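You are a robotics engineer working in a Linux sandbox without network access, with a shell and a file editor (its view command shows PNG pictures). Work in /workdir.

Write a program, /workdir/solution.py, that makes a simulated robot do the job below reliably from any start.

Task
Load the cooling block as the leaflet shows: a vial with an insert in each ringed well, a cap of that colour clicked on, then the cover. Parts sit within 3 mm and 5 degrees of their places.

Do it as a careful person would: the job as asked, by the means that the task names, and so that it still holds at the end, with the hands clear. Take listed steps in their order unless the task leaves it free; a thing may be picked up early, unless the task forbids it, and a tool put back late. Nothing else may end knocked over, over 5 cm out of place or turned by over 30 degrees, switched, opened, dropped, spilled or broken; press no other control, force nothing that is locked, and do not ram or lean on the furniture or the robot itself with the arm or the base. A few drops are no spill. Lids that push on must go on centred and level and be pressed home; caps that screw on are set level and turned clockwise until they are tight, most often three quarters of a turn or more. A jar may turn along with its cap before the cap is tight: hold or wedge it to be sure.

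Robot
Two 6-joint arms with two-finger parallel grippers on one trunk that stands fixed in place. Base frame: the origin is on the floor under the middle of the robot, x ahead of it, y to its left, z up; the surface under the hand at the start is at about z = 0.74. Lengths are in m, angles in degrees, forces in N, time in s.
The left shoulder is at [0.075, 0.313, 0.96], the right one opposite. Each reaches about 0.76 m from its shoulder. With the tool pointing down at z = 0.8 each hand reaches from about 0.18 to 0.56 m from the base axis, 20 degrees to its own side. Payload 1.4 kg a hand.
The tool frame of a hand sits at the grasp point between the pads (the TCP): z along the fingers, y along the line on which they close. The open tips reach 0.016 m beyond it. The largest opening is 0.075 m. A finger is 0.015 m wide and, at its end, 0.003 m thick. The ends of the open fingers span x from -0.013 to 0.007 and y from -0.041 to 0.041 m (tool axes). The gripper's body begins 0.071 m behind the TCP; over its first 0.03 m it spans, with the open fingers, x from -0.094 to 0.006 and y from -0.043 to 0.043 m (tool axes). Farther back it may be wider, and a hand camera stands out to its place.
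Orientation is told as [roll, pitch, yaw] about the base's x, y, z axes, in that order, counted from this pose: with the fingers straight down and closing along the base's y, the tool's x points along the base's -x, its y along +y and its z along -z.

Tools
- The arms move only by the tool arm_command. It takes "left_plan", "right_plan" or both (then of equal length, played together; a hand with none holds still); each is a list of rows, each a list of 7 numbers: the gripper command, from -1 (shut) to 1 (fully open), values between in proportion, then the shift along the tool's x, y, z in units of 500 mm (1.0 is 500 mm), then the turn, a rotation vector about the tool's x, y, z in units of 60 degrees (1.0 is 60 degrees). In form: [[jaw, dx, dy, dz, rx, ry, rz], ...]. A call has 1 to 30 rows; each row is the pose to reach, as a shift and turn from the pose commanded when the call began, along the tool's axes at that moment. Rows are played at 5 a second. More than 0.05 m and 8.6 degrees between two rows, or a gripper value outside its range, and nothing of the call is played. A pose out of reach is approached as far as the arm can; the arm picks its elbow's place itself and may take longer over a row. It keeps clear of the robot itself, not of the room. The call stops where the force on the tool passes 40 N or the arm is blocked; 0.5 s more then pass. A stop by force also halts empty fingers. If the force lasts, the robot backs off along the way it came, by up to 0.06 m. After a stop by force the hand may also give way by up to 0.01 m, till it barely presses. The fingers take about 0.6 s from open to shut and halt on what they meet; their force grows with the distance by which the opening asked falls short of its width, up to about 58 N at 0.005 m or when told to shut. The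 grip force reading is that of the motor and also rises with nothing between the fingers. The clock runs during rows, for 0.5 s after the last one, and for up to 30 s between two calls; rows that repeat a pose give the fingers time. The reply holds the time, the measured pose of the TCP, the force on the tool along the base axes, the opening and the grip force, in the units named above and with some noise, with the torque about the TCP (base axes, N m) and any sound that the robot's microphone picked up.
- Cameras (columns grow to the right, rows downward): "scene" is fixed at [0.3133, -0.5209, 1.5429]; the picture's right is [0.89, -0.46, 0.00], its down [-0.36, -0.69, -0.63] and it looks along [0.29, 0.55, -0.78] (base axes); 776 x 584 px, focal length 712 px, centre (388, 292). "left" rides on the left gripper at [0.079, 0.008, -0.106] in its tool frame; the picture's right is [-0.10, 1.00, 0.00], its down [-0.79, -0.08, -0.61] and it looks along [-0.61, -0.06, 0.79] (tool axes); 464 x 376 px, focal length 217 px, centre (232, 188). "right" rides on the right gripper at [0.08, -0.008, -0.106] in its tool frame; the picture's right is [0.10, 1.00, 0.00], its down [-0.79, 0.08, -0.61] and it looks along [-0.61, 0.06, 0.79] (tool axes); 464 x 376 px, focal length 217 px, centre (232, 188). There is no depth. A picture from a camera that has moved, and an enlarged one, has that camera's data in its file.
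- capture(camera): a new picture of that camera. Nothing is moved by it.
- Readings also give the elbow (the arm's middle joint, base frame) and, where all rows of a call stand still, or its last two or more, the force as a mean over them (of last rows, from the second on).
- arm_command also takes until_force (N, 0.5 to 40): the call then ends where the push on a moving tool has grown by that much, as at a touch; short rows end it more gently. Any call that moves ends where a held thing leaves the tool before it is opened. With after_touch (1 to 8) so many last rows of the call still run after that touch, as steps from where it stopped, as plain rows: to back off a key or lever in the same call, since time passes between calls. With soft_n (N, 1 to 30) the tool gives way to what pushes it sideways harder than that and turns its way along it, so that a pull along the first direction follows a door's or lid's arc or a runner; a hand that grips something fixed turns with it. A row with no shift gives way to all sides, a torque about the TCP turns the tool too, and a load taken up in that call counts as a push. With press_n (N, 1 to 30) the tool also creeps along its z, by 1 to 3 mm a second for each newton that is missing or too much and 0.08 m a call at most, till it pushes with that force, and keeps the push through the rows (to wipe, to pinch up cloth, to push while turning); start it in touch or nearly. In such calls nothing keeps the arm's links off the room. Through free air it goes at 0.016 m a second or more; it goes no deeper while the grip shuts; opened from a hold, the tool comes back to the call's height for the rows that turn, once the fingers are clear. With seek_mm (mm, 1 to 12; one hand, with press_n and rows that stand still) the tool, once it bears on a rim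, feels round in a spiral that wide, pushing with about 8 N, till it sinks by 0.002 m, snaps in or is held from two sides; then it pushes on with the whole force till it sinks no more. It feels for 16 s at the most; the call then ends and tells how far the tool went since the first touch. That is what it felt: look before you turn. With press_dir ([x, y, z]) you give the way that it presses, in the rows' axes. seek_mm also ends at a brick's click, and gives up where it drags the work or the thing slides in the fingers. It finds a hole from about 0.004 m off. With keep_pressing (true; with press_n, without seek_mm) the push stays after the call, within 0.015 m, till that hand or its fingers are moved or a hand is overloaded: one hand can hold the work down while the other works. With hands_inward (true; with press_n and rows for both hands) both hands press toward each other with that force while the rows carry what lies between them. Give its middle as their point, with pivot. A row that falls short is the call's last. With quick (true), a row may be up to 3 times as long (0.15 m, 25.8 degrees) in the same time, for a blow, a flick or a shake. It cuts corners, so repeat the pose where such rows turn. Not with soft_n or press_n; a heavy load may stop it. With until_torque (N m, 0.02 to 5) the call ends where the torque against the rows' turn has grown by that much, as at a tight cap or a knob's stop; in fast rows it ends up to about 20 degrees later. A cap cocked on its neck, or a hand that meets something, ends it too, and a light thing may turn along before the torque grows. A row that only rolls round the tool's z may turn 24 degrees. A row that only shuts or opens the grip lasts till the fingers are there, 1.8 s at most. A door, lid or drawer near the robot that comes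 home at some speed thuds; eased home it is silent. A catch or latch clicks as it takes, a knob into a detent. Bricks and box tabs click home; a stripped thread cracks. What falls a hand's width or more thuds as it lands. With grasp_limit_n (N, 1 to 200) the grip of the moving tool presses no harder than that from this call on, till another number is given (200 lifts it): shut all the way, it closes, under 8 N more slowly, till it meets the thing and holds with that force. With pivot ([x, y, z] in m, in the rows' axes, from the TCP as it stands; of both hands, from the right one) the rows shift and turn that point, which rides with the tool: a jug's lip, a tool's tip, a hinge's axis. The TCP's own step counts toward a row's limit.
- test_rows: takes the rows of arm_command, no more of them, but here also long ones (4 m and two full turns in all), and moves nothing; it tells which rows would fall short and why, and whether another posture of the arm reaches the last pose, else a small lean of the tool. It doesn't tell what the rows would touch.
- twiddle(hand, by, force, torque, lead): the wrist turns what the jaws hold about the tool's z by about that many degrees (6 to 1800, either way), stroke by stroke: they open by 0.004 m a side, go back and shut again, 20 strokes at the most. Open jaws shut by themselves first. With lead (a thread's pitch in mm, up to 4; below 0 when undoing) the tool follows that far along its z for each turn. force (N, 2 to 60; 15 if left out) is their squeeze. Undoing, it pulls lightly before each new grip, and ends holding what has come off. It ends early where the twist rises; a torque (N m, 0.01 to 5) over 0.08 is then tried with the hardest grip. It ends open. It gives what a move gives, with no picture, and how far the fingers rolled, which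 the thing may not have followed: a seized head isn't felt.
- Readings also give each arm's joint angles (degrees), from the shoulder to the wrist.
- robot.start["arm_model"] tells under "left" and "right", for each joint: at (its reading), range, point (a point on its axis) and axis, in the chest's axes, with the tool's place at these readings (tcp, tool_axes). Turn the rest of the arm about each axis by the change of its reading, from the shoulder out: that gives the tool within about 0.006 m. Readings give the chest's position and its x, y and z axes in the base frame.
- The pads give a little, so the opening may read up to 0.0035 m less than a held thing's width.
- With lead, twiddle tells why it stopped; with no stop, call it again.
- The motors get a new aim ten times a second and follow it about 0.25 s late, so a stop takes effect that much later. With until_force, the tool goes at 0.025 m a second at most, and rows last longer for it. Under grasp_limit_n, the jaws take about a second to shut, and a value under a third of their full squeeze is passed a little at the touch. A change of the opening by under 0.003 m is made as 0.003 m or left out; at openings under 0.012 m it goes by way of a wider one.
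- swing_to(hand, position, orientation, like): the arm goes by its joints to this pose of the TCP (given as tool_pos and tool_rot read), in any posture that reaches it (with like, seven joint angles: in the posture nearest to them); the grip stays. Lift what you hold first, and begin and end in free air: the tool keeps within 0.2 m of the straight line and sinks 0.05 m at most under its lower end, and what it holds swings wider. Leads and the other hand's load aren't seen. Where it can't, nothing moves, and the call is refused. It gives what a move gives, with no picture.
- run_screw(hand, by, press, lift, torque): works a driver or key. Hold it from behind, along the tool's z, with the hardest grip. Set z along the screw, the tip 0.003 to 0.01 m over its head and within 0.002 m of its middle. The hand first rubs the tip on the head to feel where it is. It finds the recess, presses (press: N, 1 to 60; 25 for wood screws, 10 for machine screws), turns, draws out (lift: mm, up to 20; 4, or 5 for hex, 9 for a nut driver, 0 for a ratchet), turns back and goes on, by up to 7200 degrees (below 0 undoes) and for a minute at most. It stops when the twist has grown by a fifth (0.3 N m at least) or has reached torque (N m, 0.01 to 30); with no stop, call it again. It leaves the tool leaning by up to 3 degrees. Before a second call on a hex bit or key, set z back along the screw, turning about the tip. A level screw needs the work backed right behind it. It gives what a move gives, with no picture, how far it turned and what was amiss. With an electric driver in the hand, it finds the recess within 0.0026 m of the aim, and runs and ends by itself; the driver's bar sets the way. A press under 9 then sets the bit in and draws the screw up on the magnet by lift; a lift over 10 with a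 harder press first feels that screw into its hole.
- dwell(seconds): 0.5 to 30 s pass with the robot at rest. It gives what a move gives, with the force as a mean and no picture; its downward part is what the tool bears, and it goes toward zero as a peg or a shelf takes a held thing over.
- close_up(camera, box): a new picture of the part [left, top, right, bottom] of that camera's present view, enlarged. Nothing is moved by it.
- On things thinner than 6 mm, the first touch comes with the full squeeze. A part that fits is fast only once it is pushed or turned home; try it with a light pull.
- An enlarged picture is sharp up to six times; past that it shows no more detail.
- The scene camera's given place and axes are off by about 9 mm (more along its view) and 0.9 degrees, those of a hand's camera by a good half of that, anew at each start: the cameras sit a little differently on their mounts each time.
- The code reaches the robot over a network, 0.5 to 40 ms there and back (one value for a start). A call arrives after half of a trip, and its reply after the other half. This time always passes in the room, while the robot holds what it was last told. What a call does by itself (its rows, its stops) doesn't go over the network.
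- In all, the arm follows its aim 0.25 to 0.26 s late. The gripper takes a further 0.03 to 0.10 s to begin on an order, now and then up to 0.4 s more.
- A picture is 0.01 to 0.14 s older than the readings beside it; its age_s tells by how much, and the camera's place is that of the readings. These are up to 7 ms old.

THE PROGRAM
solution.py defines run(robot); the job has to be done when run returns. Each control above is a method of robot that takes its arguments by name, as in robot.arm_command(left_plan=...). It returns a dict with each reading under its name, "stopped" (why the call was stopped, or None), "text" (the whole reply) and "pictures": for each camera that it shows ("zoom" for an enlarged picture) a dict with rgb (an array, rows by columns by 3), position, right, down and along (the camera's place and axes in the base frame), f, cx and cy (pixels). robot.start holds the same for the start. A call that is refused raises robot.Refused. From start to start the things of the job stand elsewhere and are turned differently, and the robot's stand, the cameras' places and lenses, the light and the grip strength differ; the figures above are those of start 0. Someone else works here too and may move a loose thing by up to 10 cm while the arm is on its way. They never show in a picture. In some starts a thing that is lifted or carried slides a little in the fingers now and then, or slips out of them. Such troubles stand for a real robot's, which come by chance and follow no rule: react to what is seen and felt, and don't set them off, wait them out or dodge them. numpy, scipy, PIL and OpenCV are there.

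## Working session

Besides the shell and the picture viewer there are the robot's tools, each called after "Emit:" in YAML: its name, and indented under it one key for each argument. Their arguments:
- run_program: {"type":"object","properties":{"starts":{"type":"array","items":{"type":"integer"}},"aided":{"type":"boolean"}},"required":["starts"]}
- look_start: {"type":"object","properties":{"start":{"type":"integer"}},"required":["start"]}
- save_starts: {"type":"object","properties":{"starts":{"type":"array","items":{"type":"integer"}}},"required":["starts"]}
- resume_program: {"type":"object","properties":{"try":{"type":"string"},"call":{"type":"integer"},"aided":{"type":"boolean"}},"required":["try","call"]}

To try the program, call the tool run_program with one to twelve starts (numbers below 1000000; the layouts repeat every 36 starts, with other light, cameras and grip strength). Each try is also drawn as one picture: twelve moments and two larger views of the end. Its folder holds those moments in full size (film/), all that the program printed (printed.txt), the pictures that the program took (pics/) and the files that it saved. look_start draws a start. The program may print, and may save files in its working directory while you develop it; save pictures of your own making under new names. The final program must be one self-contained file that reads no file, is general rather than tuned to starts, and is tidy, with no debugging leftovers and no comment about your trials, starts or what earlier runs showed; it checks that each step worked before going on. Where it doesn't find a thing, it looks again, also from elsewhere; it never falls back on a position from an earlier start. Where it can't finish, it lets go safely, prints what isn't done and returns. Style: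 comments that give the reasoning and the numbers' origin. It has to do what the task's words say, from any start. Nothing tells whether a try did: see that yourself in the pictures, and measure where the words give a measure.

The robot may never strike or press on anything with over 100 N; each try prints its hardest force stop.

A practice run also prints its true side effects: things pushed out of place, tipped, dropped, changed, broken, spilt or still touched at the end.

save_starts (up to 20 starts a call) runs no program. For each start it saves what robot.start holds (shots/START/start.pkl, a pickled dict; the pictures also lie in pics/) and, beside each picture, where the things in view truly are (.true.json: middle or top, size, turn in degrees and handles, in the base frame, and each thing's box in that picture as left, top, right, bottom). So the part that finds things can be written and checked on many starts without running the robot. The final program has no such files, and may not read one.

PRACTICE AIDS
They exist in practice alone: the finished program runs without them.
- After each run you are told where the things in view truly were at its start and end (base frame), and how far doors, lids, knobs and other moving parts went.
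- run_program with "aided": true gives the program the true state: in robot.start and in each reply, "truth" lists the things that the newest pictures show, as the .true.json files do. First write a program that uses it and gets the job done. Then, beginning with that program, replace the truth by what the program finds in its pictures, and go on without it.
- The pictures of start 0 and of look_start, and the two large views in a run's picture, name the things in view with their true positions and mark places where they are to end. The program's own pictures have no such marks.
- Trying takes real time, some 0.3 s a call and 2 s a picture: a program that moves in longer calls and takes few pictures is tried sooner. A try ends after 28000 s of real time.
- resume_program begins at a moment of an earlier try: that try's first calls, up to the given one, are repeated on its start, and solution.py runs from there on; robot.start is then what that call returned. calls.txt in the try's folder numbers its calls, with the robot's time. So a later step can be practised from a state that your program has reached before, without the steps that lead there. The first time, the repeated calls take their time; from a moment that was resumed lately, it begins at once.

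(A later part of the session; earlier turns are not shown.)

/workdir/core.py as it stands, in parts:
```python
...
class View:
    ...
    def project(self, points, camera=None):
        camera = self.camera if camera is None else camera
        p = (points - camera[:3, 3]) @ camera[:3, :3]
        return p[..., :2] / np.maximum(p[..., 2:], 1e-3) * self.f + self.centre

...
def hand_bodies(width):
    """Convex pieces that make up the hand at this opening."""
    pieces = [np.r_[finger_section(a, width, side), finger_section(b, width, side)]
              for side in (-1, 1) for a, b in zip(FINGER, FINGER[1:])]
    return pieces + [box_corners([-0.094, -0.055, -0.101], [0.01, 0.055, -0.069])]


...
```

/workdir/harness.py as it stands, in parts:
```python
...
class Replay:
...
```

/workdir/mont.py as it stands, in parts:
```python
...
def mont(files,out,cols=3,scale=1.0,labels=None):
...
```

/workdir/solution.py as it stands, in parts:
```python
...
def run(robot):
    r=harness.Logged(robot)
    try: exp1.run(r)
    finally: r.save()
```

```bash
cd /workdir; cat src/a_geometry.py src/b_view.py src/c_block.py
```

```text
import cv2
import numpy as np
from scipy import ndimage
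from scipy.spatial.transform import Rotation

MM = 0.001
DEG = np.pi / 180
UP = np.array([0.0, 0.0, 1.0])


class Trouble(Exception):
    """A step did not work; the text says which."""


# ---------------------------------------------------------------- geometry

def unit(v):
    return v / np.linalg.norm(v, axis=-1, keepdims=True)


def norm(v):
    return float(np.linalg.norm(v))


def turn(rotvec):
    return cv2.Rodrigues(np.asarray(rotvec, float))[0]


def rotvec(R):
    return Rotation.from_matrix(R).as_rotvec()


def pose(R, p):
    T = np.eye(4)
    T[:3, :3], T[:3, 3] = R, p
    return T


def inverse(T):
    return pose(T[:3, :3].T, -T[:3, :3].T @ T[:3, 3])


def apply(T, points):
    return points @ T[:3, :3].T + T[:3, 3]


def shifted(T, shift):
    return pose(T[:3, :3], T[:3, 3] + shift)


def nudged(T, x, about=None):
    """T shifted by x[:3] and turned by x[3:6] about a point, all in base axes."""
    about = T[:3, 3] if about is None else about
    R = turn(x[3:6])
    return pose(R @ T[:3, :3], about + R @ (T[:3, 3] - about) + x[:3])


def difference(A, B):
    """The shift and turn that take pose B to pose A."""
    return np.r_[A[:3, 3] - B[:3, 3], rotvec(A[:3, :3] @ B[:3, :3].T)]


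def turn_between(a, b):
    """The shortest turn that takes the direction a to b, as a rotation vector."""
    axis = np.cross(a, b)
    return axis / max(norm(axis), 1e-12) * np.arctan2(norm(axis), a @ b)


def heading(angle):
    return np.array([np.cos(angle), np.sin(angle), 0.0])


def bearing(v):
    return float(np.arctan2(v[1], v[0]))


def wrap(angle, period=2 * np.pi):
    return (angle + period / 2) % period - period / 2


def flat(v):
    return v * np.array([1.0, 1.0, 0.0])


def nearest_rotation(M):
    u, _, v = np.linalg.svd(M)
    return u @ v


FINGERS_DOWN = np.diag([-1.0, 1.0, -1.0])


def leaning(azimuth, lean):
    """Tool axes with the jaws closing level and the fingers leaning out towards azimuth."""
    return turn(UP * azimuth) @ turn([0.0, -lean, 0.0]) @ FINGERS_DOWN


def robust_fit(residuals, x, sigma, scale, centre=0.0, rounds=5):
    """Gauss-Newton with a Cauchy loss, and a prior of width sigma round centre."""
    x, sigma = np.array(x, float), np.asarray(sigma, float)
    for _ in range(rounds):
        r = residuals(x)
        J = np.stack([(residuals(x + 1e-4 * s * e) - r) / 1e-4
                      for s, e in zip(sigma, np.eye(len(x)))], axis=1)
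        w = 1 / (scale ** 2 + r ** 2)
        step = np.linalg.solve((J.T * w) @ J + np.eye(len(x)), -(J.T * w) @ r - (x - centre) / sigma)
        x += step * sigma
        if np.abs(J @ step).max(initial=0) < 0.02 * np.min(scale):
            break
    return x


# ---------------------------------------------------------------- pictures

# Lens blur mixes light, not display values: edges lie true only after the gamma is undone.
LINEAR = ((np.arange(256) / 255) ** 2.2).astype(np.float32)


def camera_pose(picture):
    axes = np.c_[picture["right"], picture["down"], picture["along"]]
    return pose(nearest_rotation(axes), picture["position"])


def sample(image, uv):
    """The image at these pixel places (any shape); zero outside it."""
    at = uv.reshape(len(uv), -1, 2).astype(np.float32)
    values = cv2.remap(image, at, None, cv2.INTER_LINEAR)
    return values.reshape(uv.shape[:-1] + image.shape[2:])


class View:
    """A picture with the best known pose of its camera."""

    def __init__(self, picture, camera):
        self.rgb = np.ascontiguousarray(picture["rgb"], dtype=np.uint8)
        self.light = cv2.GaussianBlur(LINEAR[self.rgb], (0, 0), 0.7)
        self.f = picture["f"]
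        self.centre = np.array([picture["cx"], picture["cy"]]) - 0.5
        self.size = np.array(self.rgb.shape[1::-1])
        self.camera = camera
        self.hidden = np.zeros(self.rgb.shape[:2], np.uint8)

    @property
    def eye(self):
        return self.camera[:3, 3]

    def project(self, points, camera=None):
        camera = self.camera if camera is None else camera
        p = (points - camera[:3, 3]) @ camera[:3, :3]
        return p[..., :2] / np.maximum(p[..., 2:], 1e-3) * self.f + self.centre

    def rays(self, uv):
        xy = (uv - self.centre) / self.f
        return unit(np.concatenate([xy, np.ones(xy.shape[:-1] + (1,))], -1)) @ self.camera[:3, :3].T

    def at_height(self, uv, z):
        rays = self.rays(uv)
        return self.eye + rays * (z - self.eye[2]) / np.minimum(rays[..., 2:], -1e-3)

    def pixels_per_metre(self, point):
        return self.f / max((point - self.eye) @ self.camera[:3, 2], 0.02)

    def shows(self, uv, margin=1):
        inside = ((uv > margin) & (uv < self.size - 1 - margin)).all(-1)
        at = np.clip(np.round(uv), 0, self.size - 1).astype(int)
        return inside & (self.hidden[at[..., 1], at[..., 0]] == 0)

    def hide(self, points, margin=0.0):
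        """Marks what a convex body, given by its corners, covers in this picture."""
        ahead = points[(points - self.eye) @ self.camera[:3, 2] > 0.01]
        if len(ahead) > 2:
            hull = cv2.convexHull(np.clip(self.project(ahead), -5000, 5000).astype(np.int32))
            cv2.fillConvexPoly(self.hidden, hull, 1)
            width = round(2 * margin * self.pixels_per_metre(ahead.mean(0)))
            cv2.polylines(self.hidden, [hull], True, 1, max(width, 1))

    def from_above(self, middle, half, step):
        """The picture redrawn on the level plane through middle, and each new pixel's place."""
        g = np.arange(-half, half, step)
        places = middle + np.stack(np.meshgrid(g, g, [0.0]), -1)[:, :, 0]
        return sample(self.rgb, self.project(places)), places

    def normals(self, points, tangents, outward):
        """Pixel places of points on an outline, and the outline's outward normals there."""
        uv = self.project(points)
        along = unit(self.project(points + 1e-4 * tangents) - uv + 1e-12)
        normals = along[:, ::-1] * [1, -1]
        side = ((self.project(points + 1e-4 * outward) - uv) * normals).sum(1, keepdims=True)
        return uv, np.where(side < 0, -normals, normals)

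    def slopes(self, uv, normals, reach, sigma=1.0):
        """Colour, and its change per pixel, along each normal in half-pixel steps."""
        steps = np.arange(-np.ceil(reach) - 3, np.ceil(reach) + 3.1, 0.5)
        lines = uv[:, None] + steps[:, None] * normals[:, None]
        beside = (normals[:, ::-1] * [1.2, -1.2])[:, None]
        colour = sum(sample(self.light, lines + k * beside) for k in (-1, 0, 1)) / 3
        slope = 2 * ndimage.gaussian_filter1d(colour, 2 * sigma, axis=1, order=1)
        seen = ndimage.minimum_filter1d(self.shows(lines), 9, axis=1)
        return steps, colour, slope * seen[..., None]


def best_peak(steps, strength, weight):
    """Place, index and height of the best local peak in each row of strength."""
    left, middle, right = strength[:, :-2], strength[:, 1:-1], strength[:, 2:]
    peaks = (middle >= left) & (middle > right) & (left != 0) & (right != 0)
    score = np.where(peaks, middle, 0) * weight[..., 1:-1]
    rows, k = np.arange(len(strength)), score.argmax(1)
    a, b, c = left[rows, k], middle[rows, k], right[rows, k]
    fine = 0.25 * (a - c) / np.minimum(a - 2 * b + c, -1e-9)
    return steps[k + 1] + np.clip(fine, -0.5, 0.5), k + 1, score[rows, k]


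# Hue ranges in degrees, wide enough for a colour cast; the table's green is paler than a cap's.
HUES = {"red": (338, 372), "amber": (8, 34), "yellow": (38, 66), "green": (105, 170), "blue": (196, 232)}
CAP_COLOURS = ("red", "yellow", "green")


def coloured(rgb, name, saturation=0.4):
    hsv = cv2.cvtColor(rgb.reshape(1, -1, 3).astype(np.float32), cv2.COLOR_RGB2HSV)[0]
    low, high = HUES[name]
    hit = ((hsv[:, 0] - low) % 360 <= high - low) & (hsv[:, 1] > saturation) & (hsv[:, 2] > 22)
    return hit.reshape(rgb.shape[:-1])


def circle(count):
    a = np.arange(count) * 2 * np.pi / count
    return np.c_[np.cos(a), np.sin(a), np.zeros(count)]


# ---------------------------------------------------------------- the cooling block

# Sizes as measured on the parts. The block's frame has its origin in the middle of the
# top face and x along the rows of six wells.
TABLE_Z = 0.740
BLOCK_TOP_Z = TABLE_Z + 26 * MM
WELL_PITCH, WELL_RADIUS, RING_RADIUS = 20 * MM, 7.7 * MM, 9.3 * MM
WELLS = np.array([[i - 2.5, j - 1.5, 0.0] for j in range(4) for i in range(6)]) * WELL_PITCH


def well_spots(view, middle, half):
    """Places on the block's top plane of round dark spots as large as a well."""
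    step = 0.7 * MM
    image, places = view.from_above(middle, half, step)
    grey = cv2.GaussianBlur(image.max(2), (0, 0), 1)
    around = cv2.morphologyEx(grey, cv2.MORPH_CLOSE, np.ones((29, 29), np.uint8))
    dark = ((grey < 0.75 * around) & (around > 70)).astype(np.uint8)
    spots = []
    for contour in cv2.findContours(dark, cv2.RETR_LIST, cv2.CHAIN_APPROX_NONE)[0]:
        area = cv2.contourArea(contour)
        if 0.45 < area * step ** 2 / (np.pi * WELL_RADIUS ** 2) < 1.6:
            (u, v), (a, b), _ = cv2.fitEllipse(contour)
            if abs(area / (np.pi * a * b / 4) - 1) < 0.05 and min(a, b) > 0.6 * max(a, b):
                spots.append(places[0, 0] + np.array([u, v, 0]) * step)
    return np.array(spots).reshape(-1, 3)


def lattice(spots):
    """The largest set of spots that lies on a square grid, and their whole-number places."""
    best = np.zeros((0, 3)), np.zeros((0, 2))
    for seed in spots if len(spots) > 3 else []:
        offsets = (spots - seed)[:, :2]
        near = offsets[np.abs(np.linalg.norm(offsets, axis=1) / WELL_PITCH - 1) < 0.25]
        pairs = [(a, b) for a in near for b in near if a[0] * b[1] - a[1] * b[0] > 0.9 * norm(a) * norm(b)]
        if not pairs:
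            continue
        rows = np.c_[offsets, np.ones(len(spots))]
        grid = offsets @ np.linalg.inv(np.array(pairs[0]))
        for span in (1.5, 2.5, 5.5, 5.5):
            cells = np.round(grid)
            good = (np.abs(grid - cells).max(1) < 0.22) & (np.abs(cells).max(1) < span)
            grid = rows @ np.linalg.lstsq(rows[good], cells[good], rcond=None)[0]
        if good.sum() > len(best[0]):
            best = spots[good], cells[good]
    return best


def camera_from_spots(view, spots, wells, block):
    """The camera's pose that puts these wells where the spots are seen."""
    uv, points = view.project(spots), apply(block, wells)
    x = robust_fit(lambda x: (view.project(points, nudged(view.camera, x, block[:3, 3])) - uv).ravel(),
                   np.zeros(6), [0.2, 0.2, 0.03, 0.1, 0.1, 0.5], 1.0, rounds=20)
    return nudged(view.camera, x, block[:3, 3])


def find_block(view, middle, half):
    """A first guess at the block's pose from a view that shows nearly all its wells."""
    spots, cells = lattice(well_spots(view, middle, half))
    if len(spots) < 14 or sorted(np.ptp(cells, axis=0)) != [3, 5]:
        return None
    if np.ptp(cells[:, 0]) == 3:
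        cells = cells[:, ::-1] * [1, -1]
    cells = cells - (cells.max(0) + cells.min(0)) / 2
    fit = np.linalg.lstsq(np.c_[cells, np.ones(len(cells))], spots, rcond=None)[0]
    return pose(turn(UP * bearing(fit[0])), fit[2]), spots, np.c_[cells * WELL_PITCH, np.zeros(len(cells))]


def ring_colours(view, block):
    """For each colour, the well that it rings."""
    rings = apply(block, WELLS[:, None] + RING_RADIUS * circle(24))
    rgb = sample(view.rgb, view.project(rings))
    shares = {name: coloured(rgb, name, 0.22).mean(1) for name in CAP_COLOURS}
    return {name: int(share.argmax()) for name, share in shares.items() if share.max() > 0.45}


def register(view, block, skip=(), slack=4 * MM):
    """The camera's true pose, fitted to the rims of the plain wells; None if they aren't there."""
    spokes = circle(24) @ block[:3, :3].T
    centres = apply(block, np.delete(WELLS, list(skip), axis=0))
    outward = np.tile(spokes, (len(centres), 1))
    points = np.repeat(centres, len(spokes), axis=0) + WELL_RADIUS * outward
    tangents = np.cross(UP, outward)
    first, about = view.camera, block[:3, 3]
    x = np.zeros(7)
    try:
        for reach in (max(slack * view.pixels_per_metre(about), 3), 5, 2.5, 2):
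            uv, normals = view.normals(points, tangents, outward)
            steps, colour, slope = view.slopes(uv, normals, reach)
            bright = colour.mean(2)
            offset, k, height = best_peak(steps, slope.mean(2), np.exp(-0.5 * (steps / reach) ** 2))
            rows = np.arange(len(k))
            outside, inside = (bright[rows, np.clip(k + d, 0, len(steps) - 1)] for d in (5, -5))
            good = (height > 0.008) & (outside > 1.5 * inside)
            if good.sum() < 60:
                return None
            edges, across, seen = (uv + offset[:, None] * normals)[good], normals[good], points[good]

            def residuals(x):  # the last unknown is the glare that seems to narrow all wells alike
                return ((view.project(seen, nudged(first, x, about)) - edges) * across).sum(1) - x[6]

            x = robust_fit(residuals, x, [0.005] * 3 + [0.01] * 3 + [0.2], max(reach / 6, 0.35), rounds=8)
            view.camera = nudged(first, x, about)
        agree = np.abs(residuals(x)) < 0.7
        if agree.sum() < 70 or agree.sum() < 0.5 * view.shows(uv, 4).sum():
            return None
        return view.camera
    finally:
        view.camera = first
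```

```bash
cd /workdir; cat src/e_hand.py src/f_arm.py; cat listing.py mont.py
```

```text
# ---------------------------------------------------------------- the hand's shape

# A finger in the tool's axes, measured from the side, in mm: at each z its front and back
# edge, and its thickness at the front and at the back.
FINGER = np.array([[16, 4.5, -6.5, 2.6, 2.6], [14.5, 5.6, -8.5, 2.8, 2.8], [-14, 7.5, -35, 6.2, 5],
                   [-30, 8.5, -50, 13, 8], [-71, 10, -94, 38, 30]]) * MM


def finger_section(row, width, side):
    z, front, back, thick_front, thick_back = row
    y = width / 2
    return np.array([[front, y, z], [back, y, z], [back, y + thick_back, z], [front, y + thick_front, z]]) * [1, side, 1]


def box_corners(low, high):
    return np.array([[x, y, z] for x in (low[0], high[0]) for y in (low[1], high[1]) for z in (low[2], high[2])])


def hand_bodies(width):
    """Convex pieces that make up the hand at this opening."""
    pieces = [np.r_[finger_section(a, width, side), finger_section(b, width, side)]
              for side in (-1, 1) for a, b in zip(FINGER, FINGER[1:])]
    return pieces + [box_corners([-0.094, -0.055, -0.101], [0.01, 0.055, -0.069])]


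# ---------------------------------------------------------------- an arm and its camera

JOINTS = [0, 1, 3, 4, 5, 6]  # the third of the seven readings belongs to no joint
ELBOW = 2
FULL_OPENING = 75 * MM
PICTURE_SIZE = np.array([464, 376])


class Chain:
    """The arm's nominal kinematics, from the model that the robot gives."""

    def __init__(self, model, chest):
        self.home = np.radians(model["at"])[JOINTS]
        self.limits = np.radians(model["range"])[JOINTS]
        self.points = np.array(model["point"])[JOINTS] + chest
        self.axes = unit(np.array(model["axis"])[JOINTS])
        self.home_pose = pose(nearest_rotation(np.array(model["tool_axes"]).T), model["tcp"] + chest)

    def forward(self, q):
        """The tool's pose, and its Jacobian, at these joint angles."""
        R, p = np.eye(3), np.zeros(3)
        axes, points = np.zeros((6, 3)), np.zeros((6, 3))
        for i in range(6):
            axes[i], points[i] = R @ self.axes[i], R @ self.points[i] + p
            R = R @ turn(self.axes[i] * (q[i] - self.home[i]))
            p = points[i] - R @ self.points[i]
        T = pose(R, p) @ self.home_pose
        return T, np.r_[np.cross(axes, T[:3, 3] - points).T, axes.T]

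    def solve(self, T, q, forward=None):
        """Joint angles near q that give the pose T, or None."""
        q = np.array(q, float)
        for _ in range(25):
            at, J = (forward or self.forward)(q)
            error = difference(T, at)
            if np.abs(error).max() < 1e-5:
                return q
            step = np.linalg.solve(J.T @ J + 1e-6 * np.eye(6), J.T @ error)
            q += step * min(1.0, 0.4 / np.abs(step).max())
            q[ELBOW] = max(q[ELBOW], 16 * DEG)  # the elbow is straight at 14 degrees; stay on this side
        return None


class Arm:
    """One arm, moved in true coordinates.

    The readings miss the truth by up to 2 cm and several degrees, but smoothly. Every picture
    of the block or the board tells where the camera truly was; joint offsets and gains, and
    the camera's seat, are fitted to these sightings.
    """

    # Spread of: joint offsets, joint gains, the base's place, the camera's seat (shift, turn).
    ERROR_SPREAD = np.r_[[0.035] * 6, [0.012] * 6, 0.01, 0.01, 0.002, [0.004] * 3, [0.008] * 3]

    def __init__(self, robot, side):
        self.robot, self.side = robot, side
        start = robot.start
        self.chain = Chain(start["arm_model"][side], np.array(start["chest position"]))
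        self.shoulder = self.chain.points[0]
        picture = start["pictures"][side]
        self.f = picture["f"]
        self.mount = inverse(self.chain.home_pose) @ camera_pose(picture)  # camera on the tool, as read
        self.seat = self.mount.copy()  # the same, as the fingers show it
        self.errors = np.zeros(len(self.ERROR_SPREAD))
        self.sightings = []
        self.aim = self.chain.home_pose  # the pose last commanded, in the readings' terms
        self.aim_known = False
        self.opening = FULL_OPENING
        self.q = self.chain.home
        self.note(start)

    def note(self, reply):
        """Takes in the readings of a reply; the pose is finer than the joints' tenths of a degree."""
        R = Rotation.from_euler("xyz", reply[self.side + "_tool_rot"], degrees=True).as_matrix()
        self.read = pose(R @ FINGERS_DOWN, reply[self.side + "_tool_pos"])
        coarse = np.radians(reply[self.side + "_joint angles"])[JOINTS]
        fine = self.chain.solve(self.read, coarse)
        self.q = coarse if fine is None else fine
        self.width = reply[self.side + "_width"]
        self.force = np.array(reply[self.side + "_contact_force"])
        return reply

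    # -- where things truly are

    def camera_at(self, q, errors=None):
        e = self.errors if errors is None else errors
        T, J = self.chain.forward(q + e[:6] + e[6:12] * (q - self.chain.home))
        return shifted(T, e[12:15]) @ self.mount @ pose(turn(e[18:21]), e[15:18]), J

    def tool_at(self, q):
        camera, J = self.camera_at(q)
        return camera @ inverse(self.seat), J

    @property
    def tool(self):
        return self.tool_at(self.q)[0]

    def learn(self, q, camera, level_only=False):
        """Refits the arm's errors with one more sighting; the board tells only height and tilt."""
        weights = np.array([0, 0, 1, 1, 1, 0] if level_only else [1] * 6) / np.r_[1, 1, 0.4, 2, 2, 2] / MM
        others = [s for s in self.sightings if np.abs(s[0] - q).max() > 3 * DEG]
        self.sightings = others[-19:] + [(q, camera, weights)]
        self.errors = robust_fit(
            lambda e: np.concatenate([difference(self.camera_at(q, e)[0], C) * w for q, C, w in self.sightings]),
            self.errors, self.ERROR_SPREAD, 2.0 if len(self.sightings) > 3 else 5.0, rounds=6)

    def joints_for(self, T, bend=25 * DEG):
        """Joint angles that truly put the tool at T, elbow up and clear of the limits; or None."""
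        away = T[:3, 3] - 0.24 * T[:3, 2] - 0.044 * T[:3, 0] - self.shoulder  # to the wrist
        if norm(away) > 0.56:
            return None
        swing = bearing(away) * self.chain.axes[0][2]
        roll = wrap(bearing(T[:3, 1]) - np.pi / 2 - bearing(away)) * self.chain.axes[5][2] ** 2
        seed = np.array([swing, 0.7, 1.4, 0.7, np.pi / 2, roll * np.sign(self.chain.axes[5][2])])
        q = self.chain.solve(T, seed, self.tool_at)
        if q is None:
            return None
        low, high = self.chain.limits.T
        return q if (q > low + 4 * DEG).all() and (q < high - 4 * DEG).all() and q[ELBOW] > 14 * DEG + bend else None

    # -- looking

    def look(self, point, half):
        """A close-up that reaches half to either side of a point, with the camera's modelled pose."""
        p = apply(inverse(self.camera_at(self.q)[0]), point)
        middle = PICTURE_SIZE / 2 + self.f * p[:2] / max(p[2], 0.02)
        reach = PICTURE_SIZE / 2 * np.clip(self.f * half / max(p[2], 0.02) / 232, 1 / 6, 1)
        middle = np.clip(middle, reach, PICTURE_SIZE - reach)
        box = [int(round(v)) for v in (*(middle - reach), *(middle + reach))]
        picture = self.robot.close_up(camera=self.side, box=box)["pictures"]["zoom"]
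        q = self.chain.solve(camera_pose(picture) @ inverse(self.mount), self.q)
        self.q = self.q if q is None else q
        view = View(picture, self.camera_at(self.q)[0])
        view.q = self.q
        self.hide_hand(view, view.camera @ inverse(self.seat))
        return view

    def hide_hand(self, view, tool):
        for body in hand_bodies(self.width):
            view.hide(apply(tool, body), 0.5 * MM)

    # -- moving

    def play(self, poses, **options):
        """Sends poses, in the readings' terms, as rows. Gives the last reply."""
        jaw = float(np.clip(2 * self.opening / FULL_OPENING - 1, -1, 1))
        for first in range(0, len(poses), 30):
            steps = [inverse(self.aim) @ T for T in poses[first:first + 30]]
            rows = [[jaw, *(T[:3, 3] / 0.5).tolist(), *(rotvec(T[:3, :3]) / (60 * DEG)).tolist()] for T in steps]
            reply = self.note(self.robot.arm_command(**{self.side + "_plan": rows}, **options))
            self.aim = self.aim @ steps[-1]
            if reply["stopped"]:
                self.aim, self.aim_known = self.read, False
                break
        return reply

    def line_to(self, aim, step, hold=1):
        """Poses on the straight line from the present aim to a new one."""
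        change = difference(aim, self.aim)
        count = max(1, int(np.ceil(max(norm(change[:3]) / step, norm(change[3:]) / (6 * DEG)))))
        return [nudged(self.aim, change * k / count) for k in range(1, count + 1)] + [aim] * hold

    def aim_for(self, T):
        q = self.chain.solve(T, self.q, self.tool_at)
        if q is None:
            raise Trouble(f"the {self.side} arm can't reach {np.round(T[:3, 3], 3)}")
        return self.chain.forward(q)[0]

    def move(self, T, step=15 * MM, **options):
        """Straight to the true pose T, as near as the joints' friction lets it come."""
        return self.play(self.line_to(self.aim_for(T), step), **options)

    def swing(self, T):
        """To T by the robot's own path through free air; this also makes the aim known again."""
        q = self.joints_for(T, bend=10 * DEG)
        if q is None:
            raise Trouble(f"the {self.side} arm can't reach {np.round(T[:3, 3], 3)}")
        aim = self.chain.forward(q)[0]
        angles = Rotation.from_matrix(aim[:3, :3] @ FINGERS_DOWN).as_euler("xyz", degrees=True)
        reply = self.note(self.robot.swing_to(hand=self.side, position=aim[:3, 3].tolist(), orientation=angles.tolist(),
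                                              like=np.degrees(np.insert(q, 2, 0.0)).tolist()))
        self.aim, self.aim_known = (self.read, False) if reply["stopped"] else (aim, True)
        return reply

    def set_jaws(self, opening, **options):
        self.opening = opening
        return self.play([self.aim] * 2, **options)

    def rest(self):
        return self.note(self.robot.dwell(seconds=0.5))

import json,pickle,sys
import numpy as np
def things(s):
    out=[]
    for c in ['scene','right','left']:
        for t in json.load(open(f'shots/{s}/pics/000_{c}.true.json'))['things']:
            if not any(t['name']==o['name'] and t.get('centre')==o.get('centre') for o in out): out.append(t)
    return out
if __name__=='__main__':
  for s in range(36):
    T=things(s)
    st=pickle.load(open(f'shots/{s}/start.pkl','rb'))
    print('==',s,'L',st['left_tool_pos'],'R',st['right_tool_pos'],'cam',st['pictures']['scene']['position'],st['pictures']['scene']['f'])
    for t in sorted(T,key=lambda t:t['name']):
        print('   ',t['name'],t.get('centre'),t.get('size'),t.get('yaw'),t.get('tilt'),{k:v for k,v in t.items() if k not in('name','centre','size','yaw','tilt','box','foot_top_z')} or '')
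import sys
from PIL import Image, ImageDraw
def mont(files,out,cols=3,scale=1.0,labels=None):
    ims=[Image.open(f).convert('RGB') if isinstance(f,str) else Image.fromarray(f) for f in files]
    ims=[i.resize((int(i.width*scale),int(i.height*scale)),Image.LANCZOS) for i in ims]
    w=max(i.width for i in ims); h=max(i.height for i in ims)
    rows=(len(ims)+cols-1)//cols
    W=Image.new('RGB',(w*cols,h*rows))
    for k,(i,f) in enumerate(zip(ims,files)):
        lab=labels[k] if labels else (f.split('/')[-1][:-4] if isinstance(f,str) else str(k))
        ImageDraw.Draw(i).text((3,3),lab,fill=(255,0,255),font_size=14)
        W.paste(i,((k%cols)*w,(k//cols)*h))
    W.save(out)
if __name__=='__main__':
    mont(sys.argv[3:],'v/m.png',int(sys.argv[1]),float(sys.argv[2]))
```

```bash
cd /workdir; ls runs; ls runs/010_start1 runs/010_start1/pics; cat > t1.py <<'E'
import sys,harness,exp1,pickle
from mont import mont
s=sys.argv[1]
out=exp1.run(harness.Replay(f'runs/010_start{s}'))
views=out[0]
mont([v.rgb for n,sd,v,w in views],'v/m.png',4,0.85,[n+' '+sd for n,sd,v,w in views])
E
python t1.py 1
```

```text
002_start1
004_start0
005_start7
005_start8
006_start8
007_start8
008_start31
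009_start31
010_start1
010_start13
010_start30
010_start35
runs/010_start1:
calls.pkl
calls.txt
film
film.png
pics
printed.txt
solution.py

runs/010_start1/pics:
000_left.json
000_left.png
000_right.json
000_right.png
000_scene.json
000_scene.png
004_zoom.json
004_zoom.png
005_zoom.json
005_zoom.png
006_zoom.json
006_zoom.png
007_zoom.json
007_zoom.png
011_zoom.json
011_zoom.png
012_zoom.json
012_zoom.png
015_zoom.json
015_zoom.png
016_zoom.json
016_zoom.png
019_zoom.json
019_zoom.png
020_zoom.json
020_zoom.png
021_zoom.json
021_zoom.png
025_zoom.json
025_zoom.png
028_zoom.json
028_zoom.png
032_zoom.json
032_zoom.png
033_zoom.json
033_zoom.png
036_zoom.json
036_zoom.png
037_zoom.json
037_zoom.png
left True [-2.4  0.8 -0.1  0.4 -3.1  0.7]
left True [-0.   7.1 -5.1 20.6 -9.1 -1.6]
left True [-1.2 -3.  -0.4  1.8  7.8 -2. ]
right True [ 26.3  -1.9  -0.4 -36.2  63.   34.4]
```

View /workdir/v/m.png

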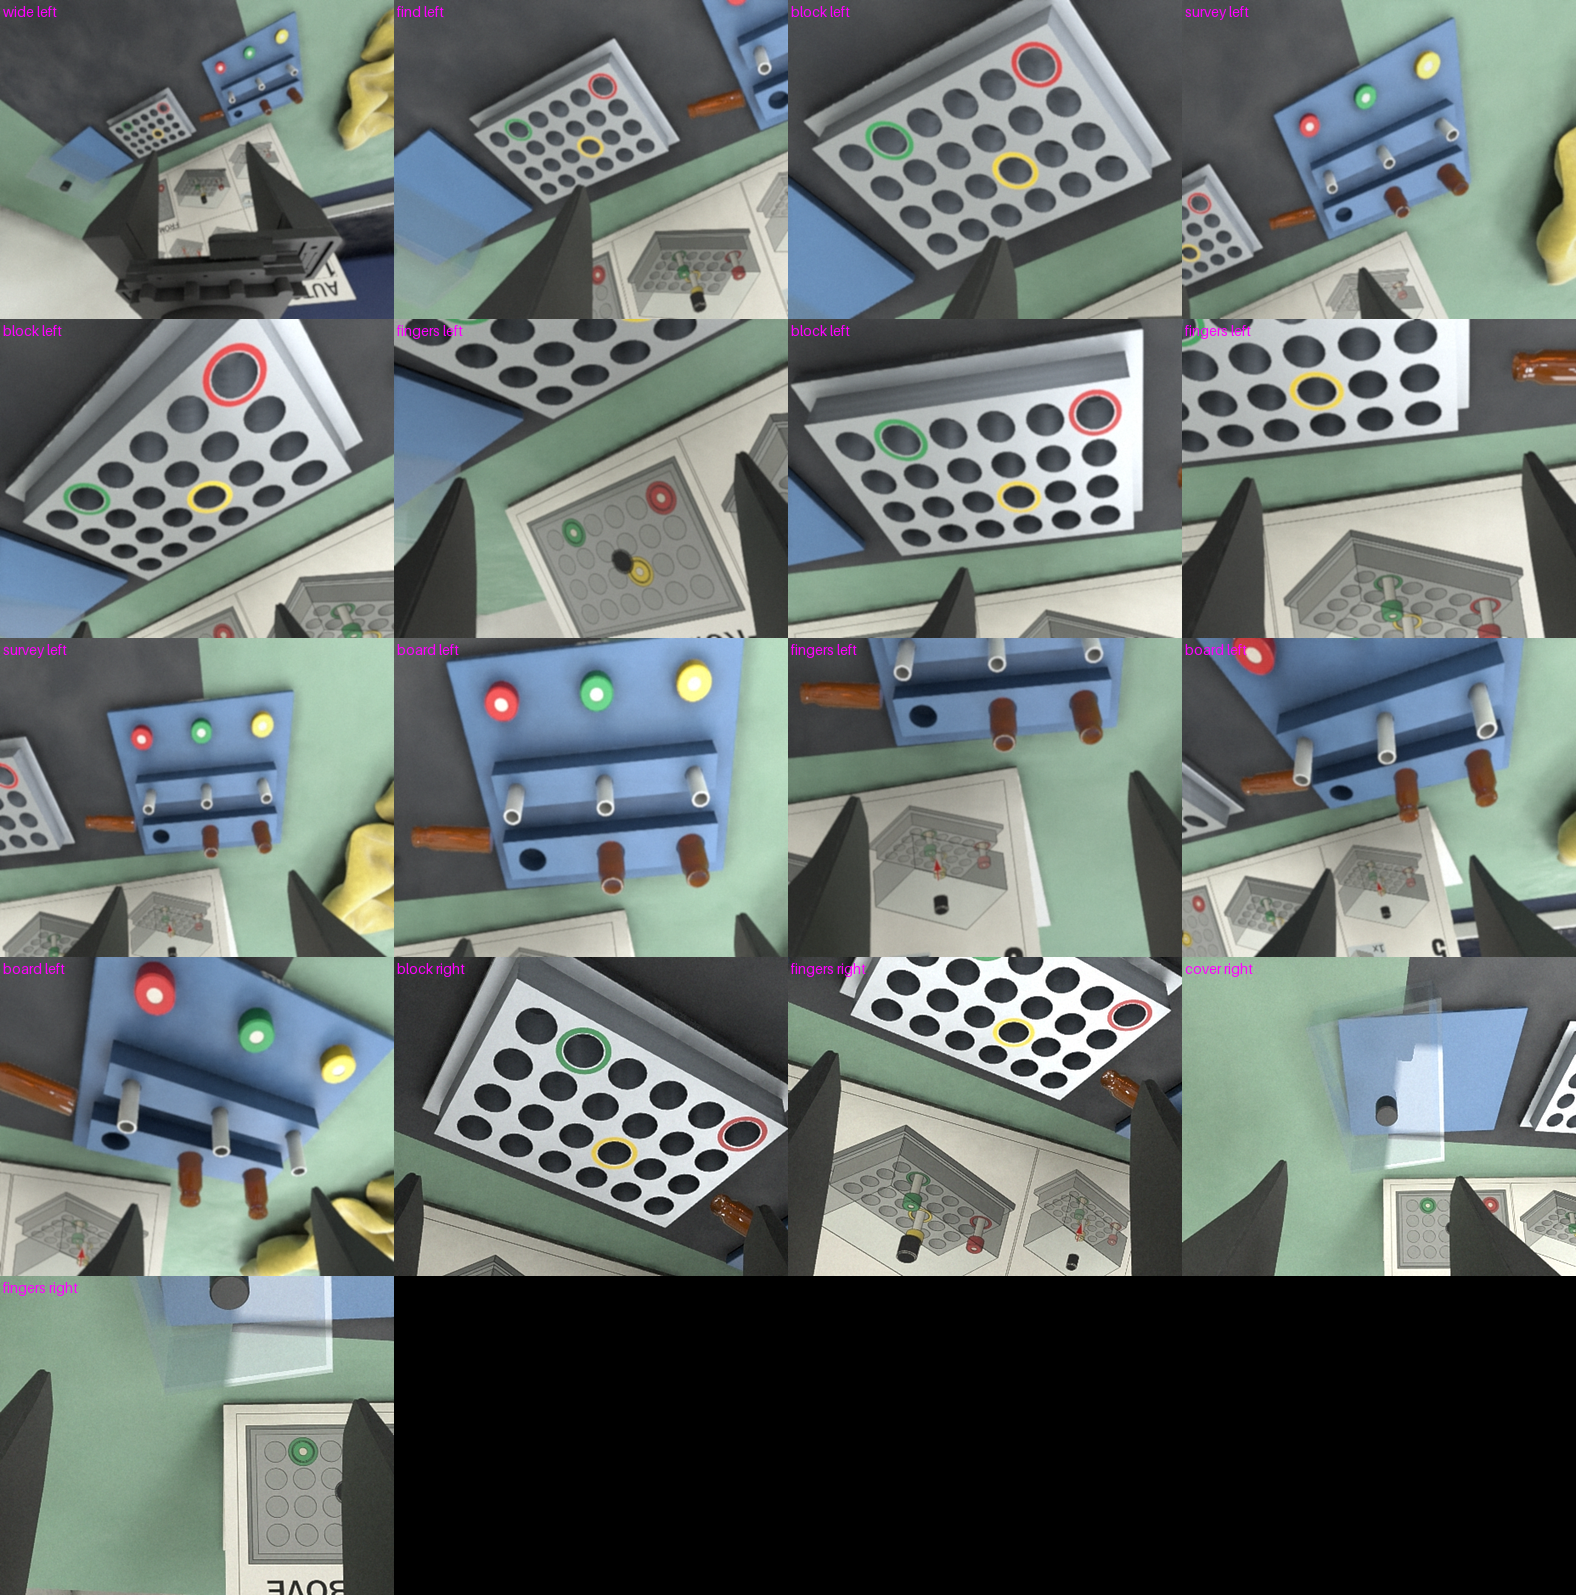

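```bash
cd /workdir; cat > t2.py <<'E'
import sys,harness,exp1,pickle,io,contextlib
from core import *
from mont import mont
data=[]
for s in (1,35,30):
    with contextlib.redirect_stdout(io.StringIO()):
        out=exp1.run(harness.Replay(f'runs/010_start{s}'))
    for n,sd,v,w in out[0]:
        if n=='fingers': data.append((s,sd,v,w,out[4] if sd=='left' else out[5]))
pickle.dump(data,open('fingers.pkl','wb'))
ims=[]
for s,sd,v,w,m in data[:3]+data[3:4]+data[5:6]+data[8:9]+data[10:11]+data[13:14]:
    im=cv2.resize(v.rgb,None,fx=2,fy=2,interpolation=cv2.INTER_CUBIC)
    im=(255*(im/255.)**0.6).astype(np.uint8)
    for b in hand_bodies(w)[:2]+hand_bodies(w)[4:6]:
        uv=(v.project(b,m)+.5)*2-.5
        cv2.polylines(im,[(cv2.convexHull(uv.astype(np.float32))*16).astype(np.int32)],True,(255,0,0),1,cv2.LINE_AA,4)
    ims.append(im[200:])
    print(s,sd,w,v.f)
mont(ims,'v/m.png',2,0.85)
E
python t2.py
```

```text
1 left 0.0751 648.1
1 left 0.0751 648.1
1 left 0.0751 648.1
1 right 0.0751 637.9
35 left 0.075 646.0
35 right 0.075 641.8
30 left 0.075 641.8
30 right 0.075 637.9
```

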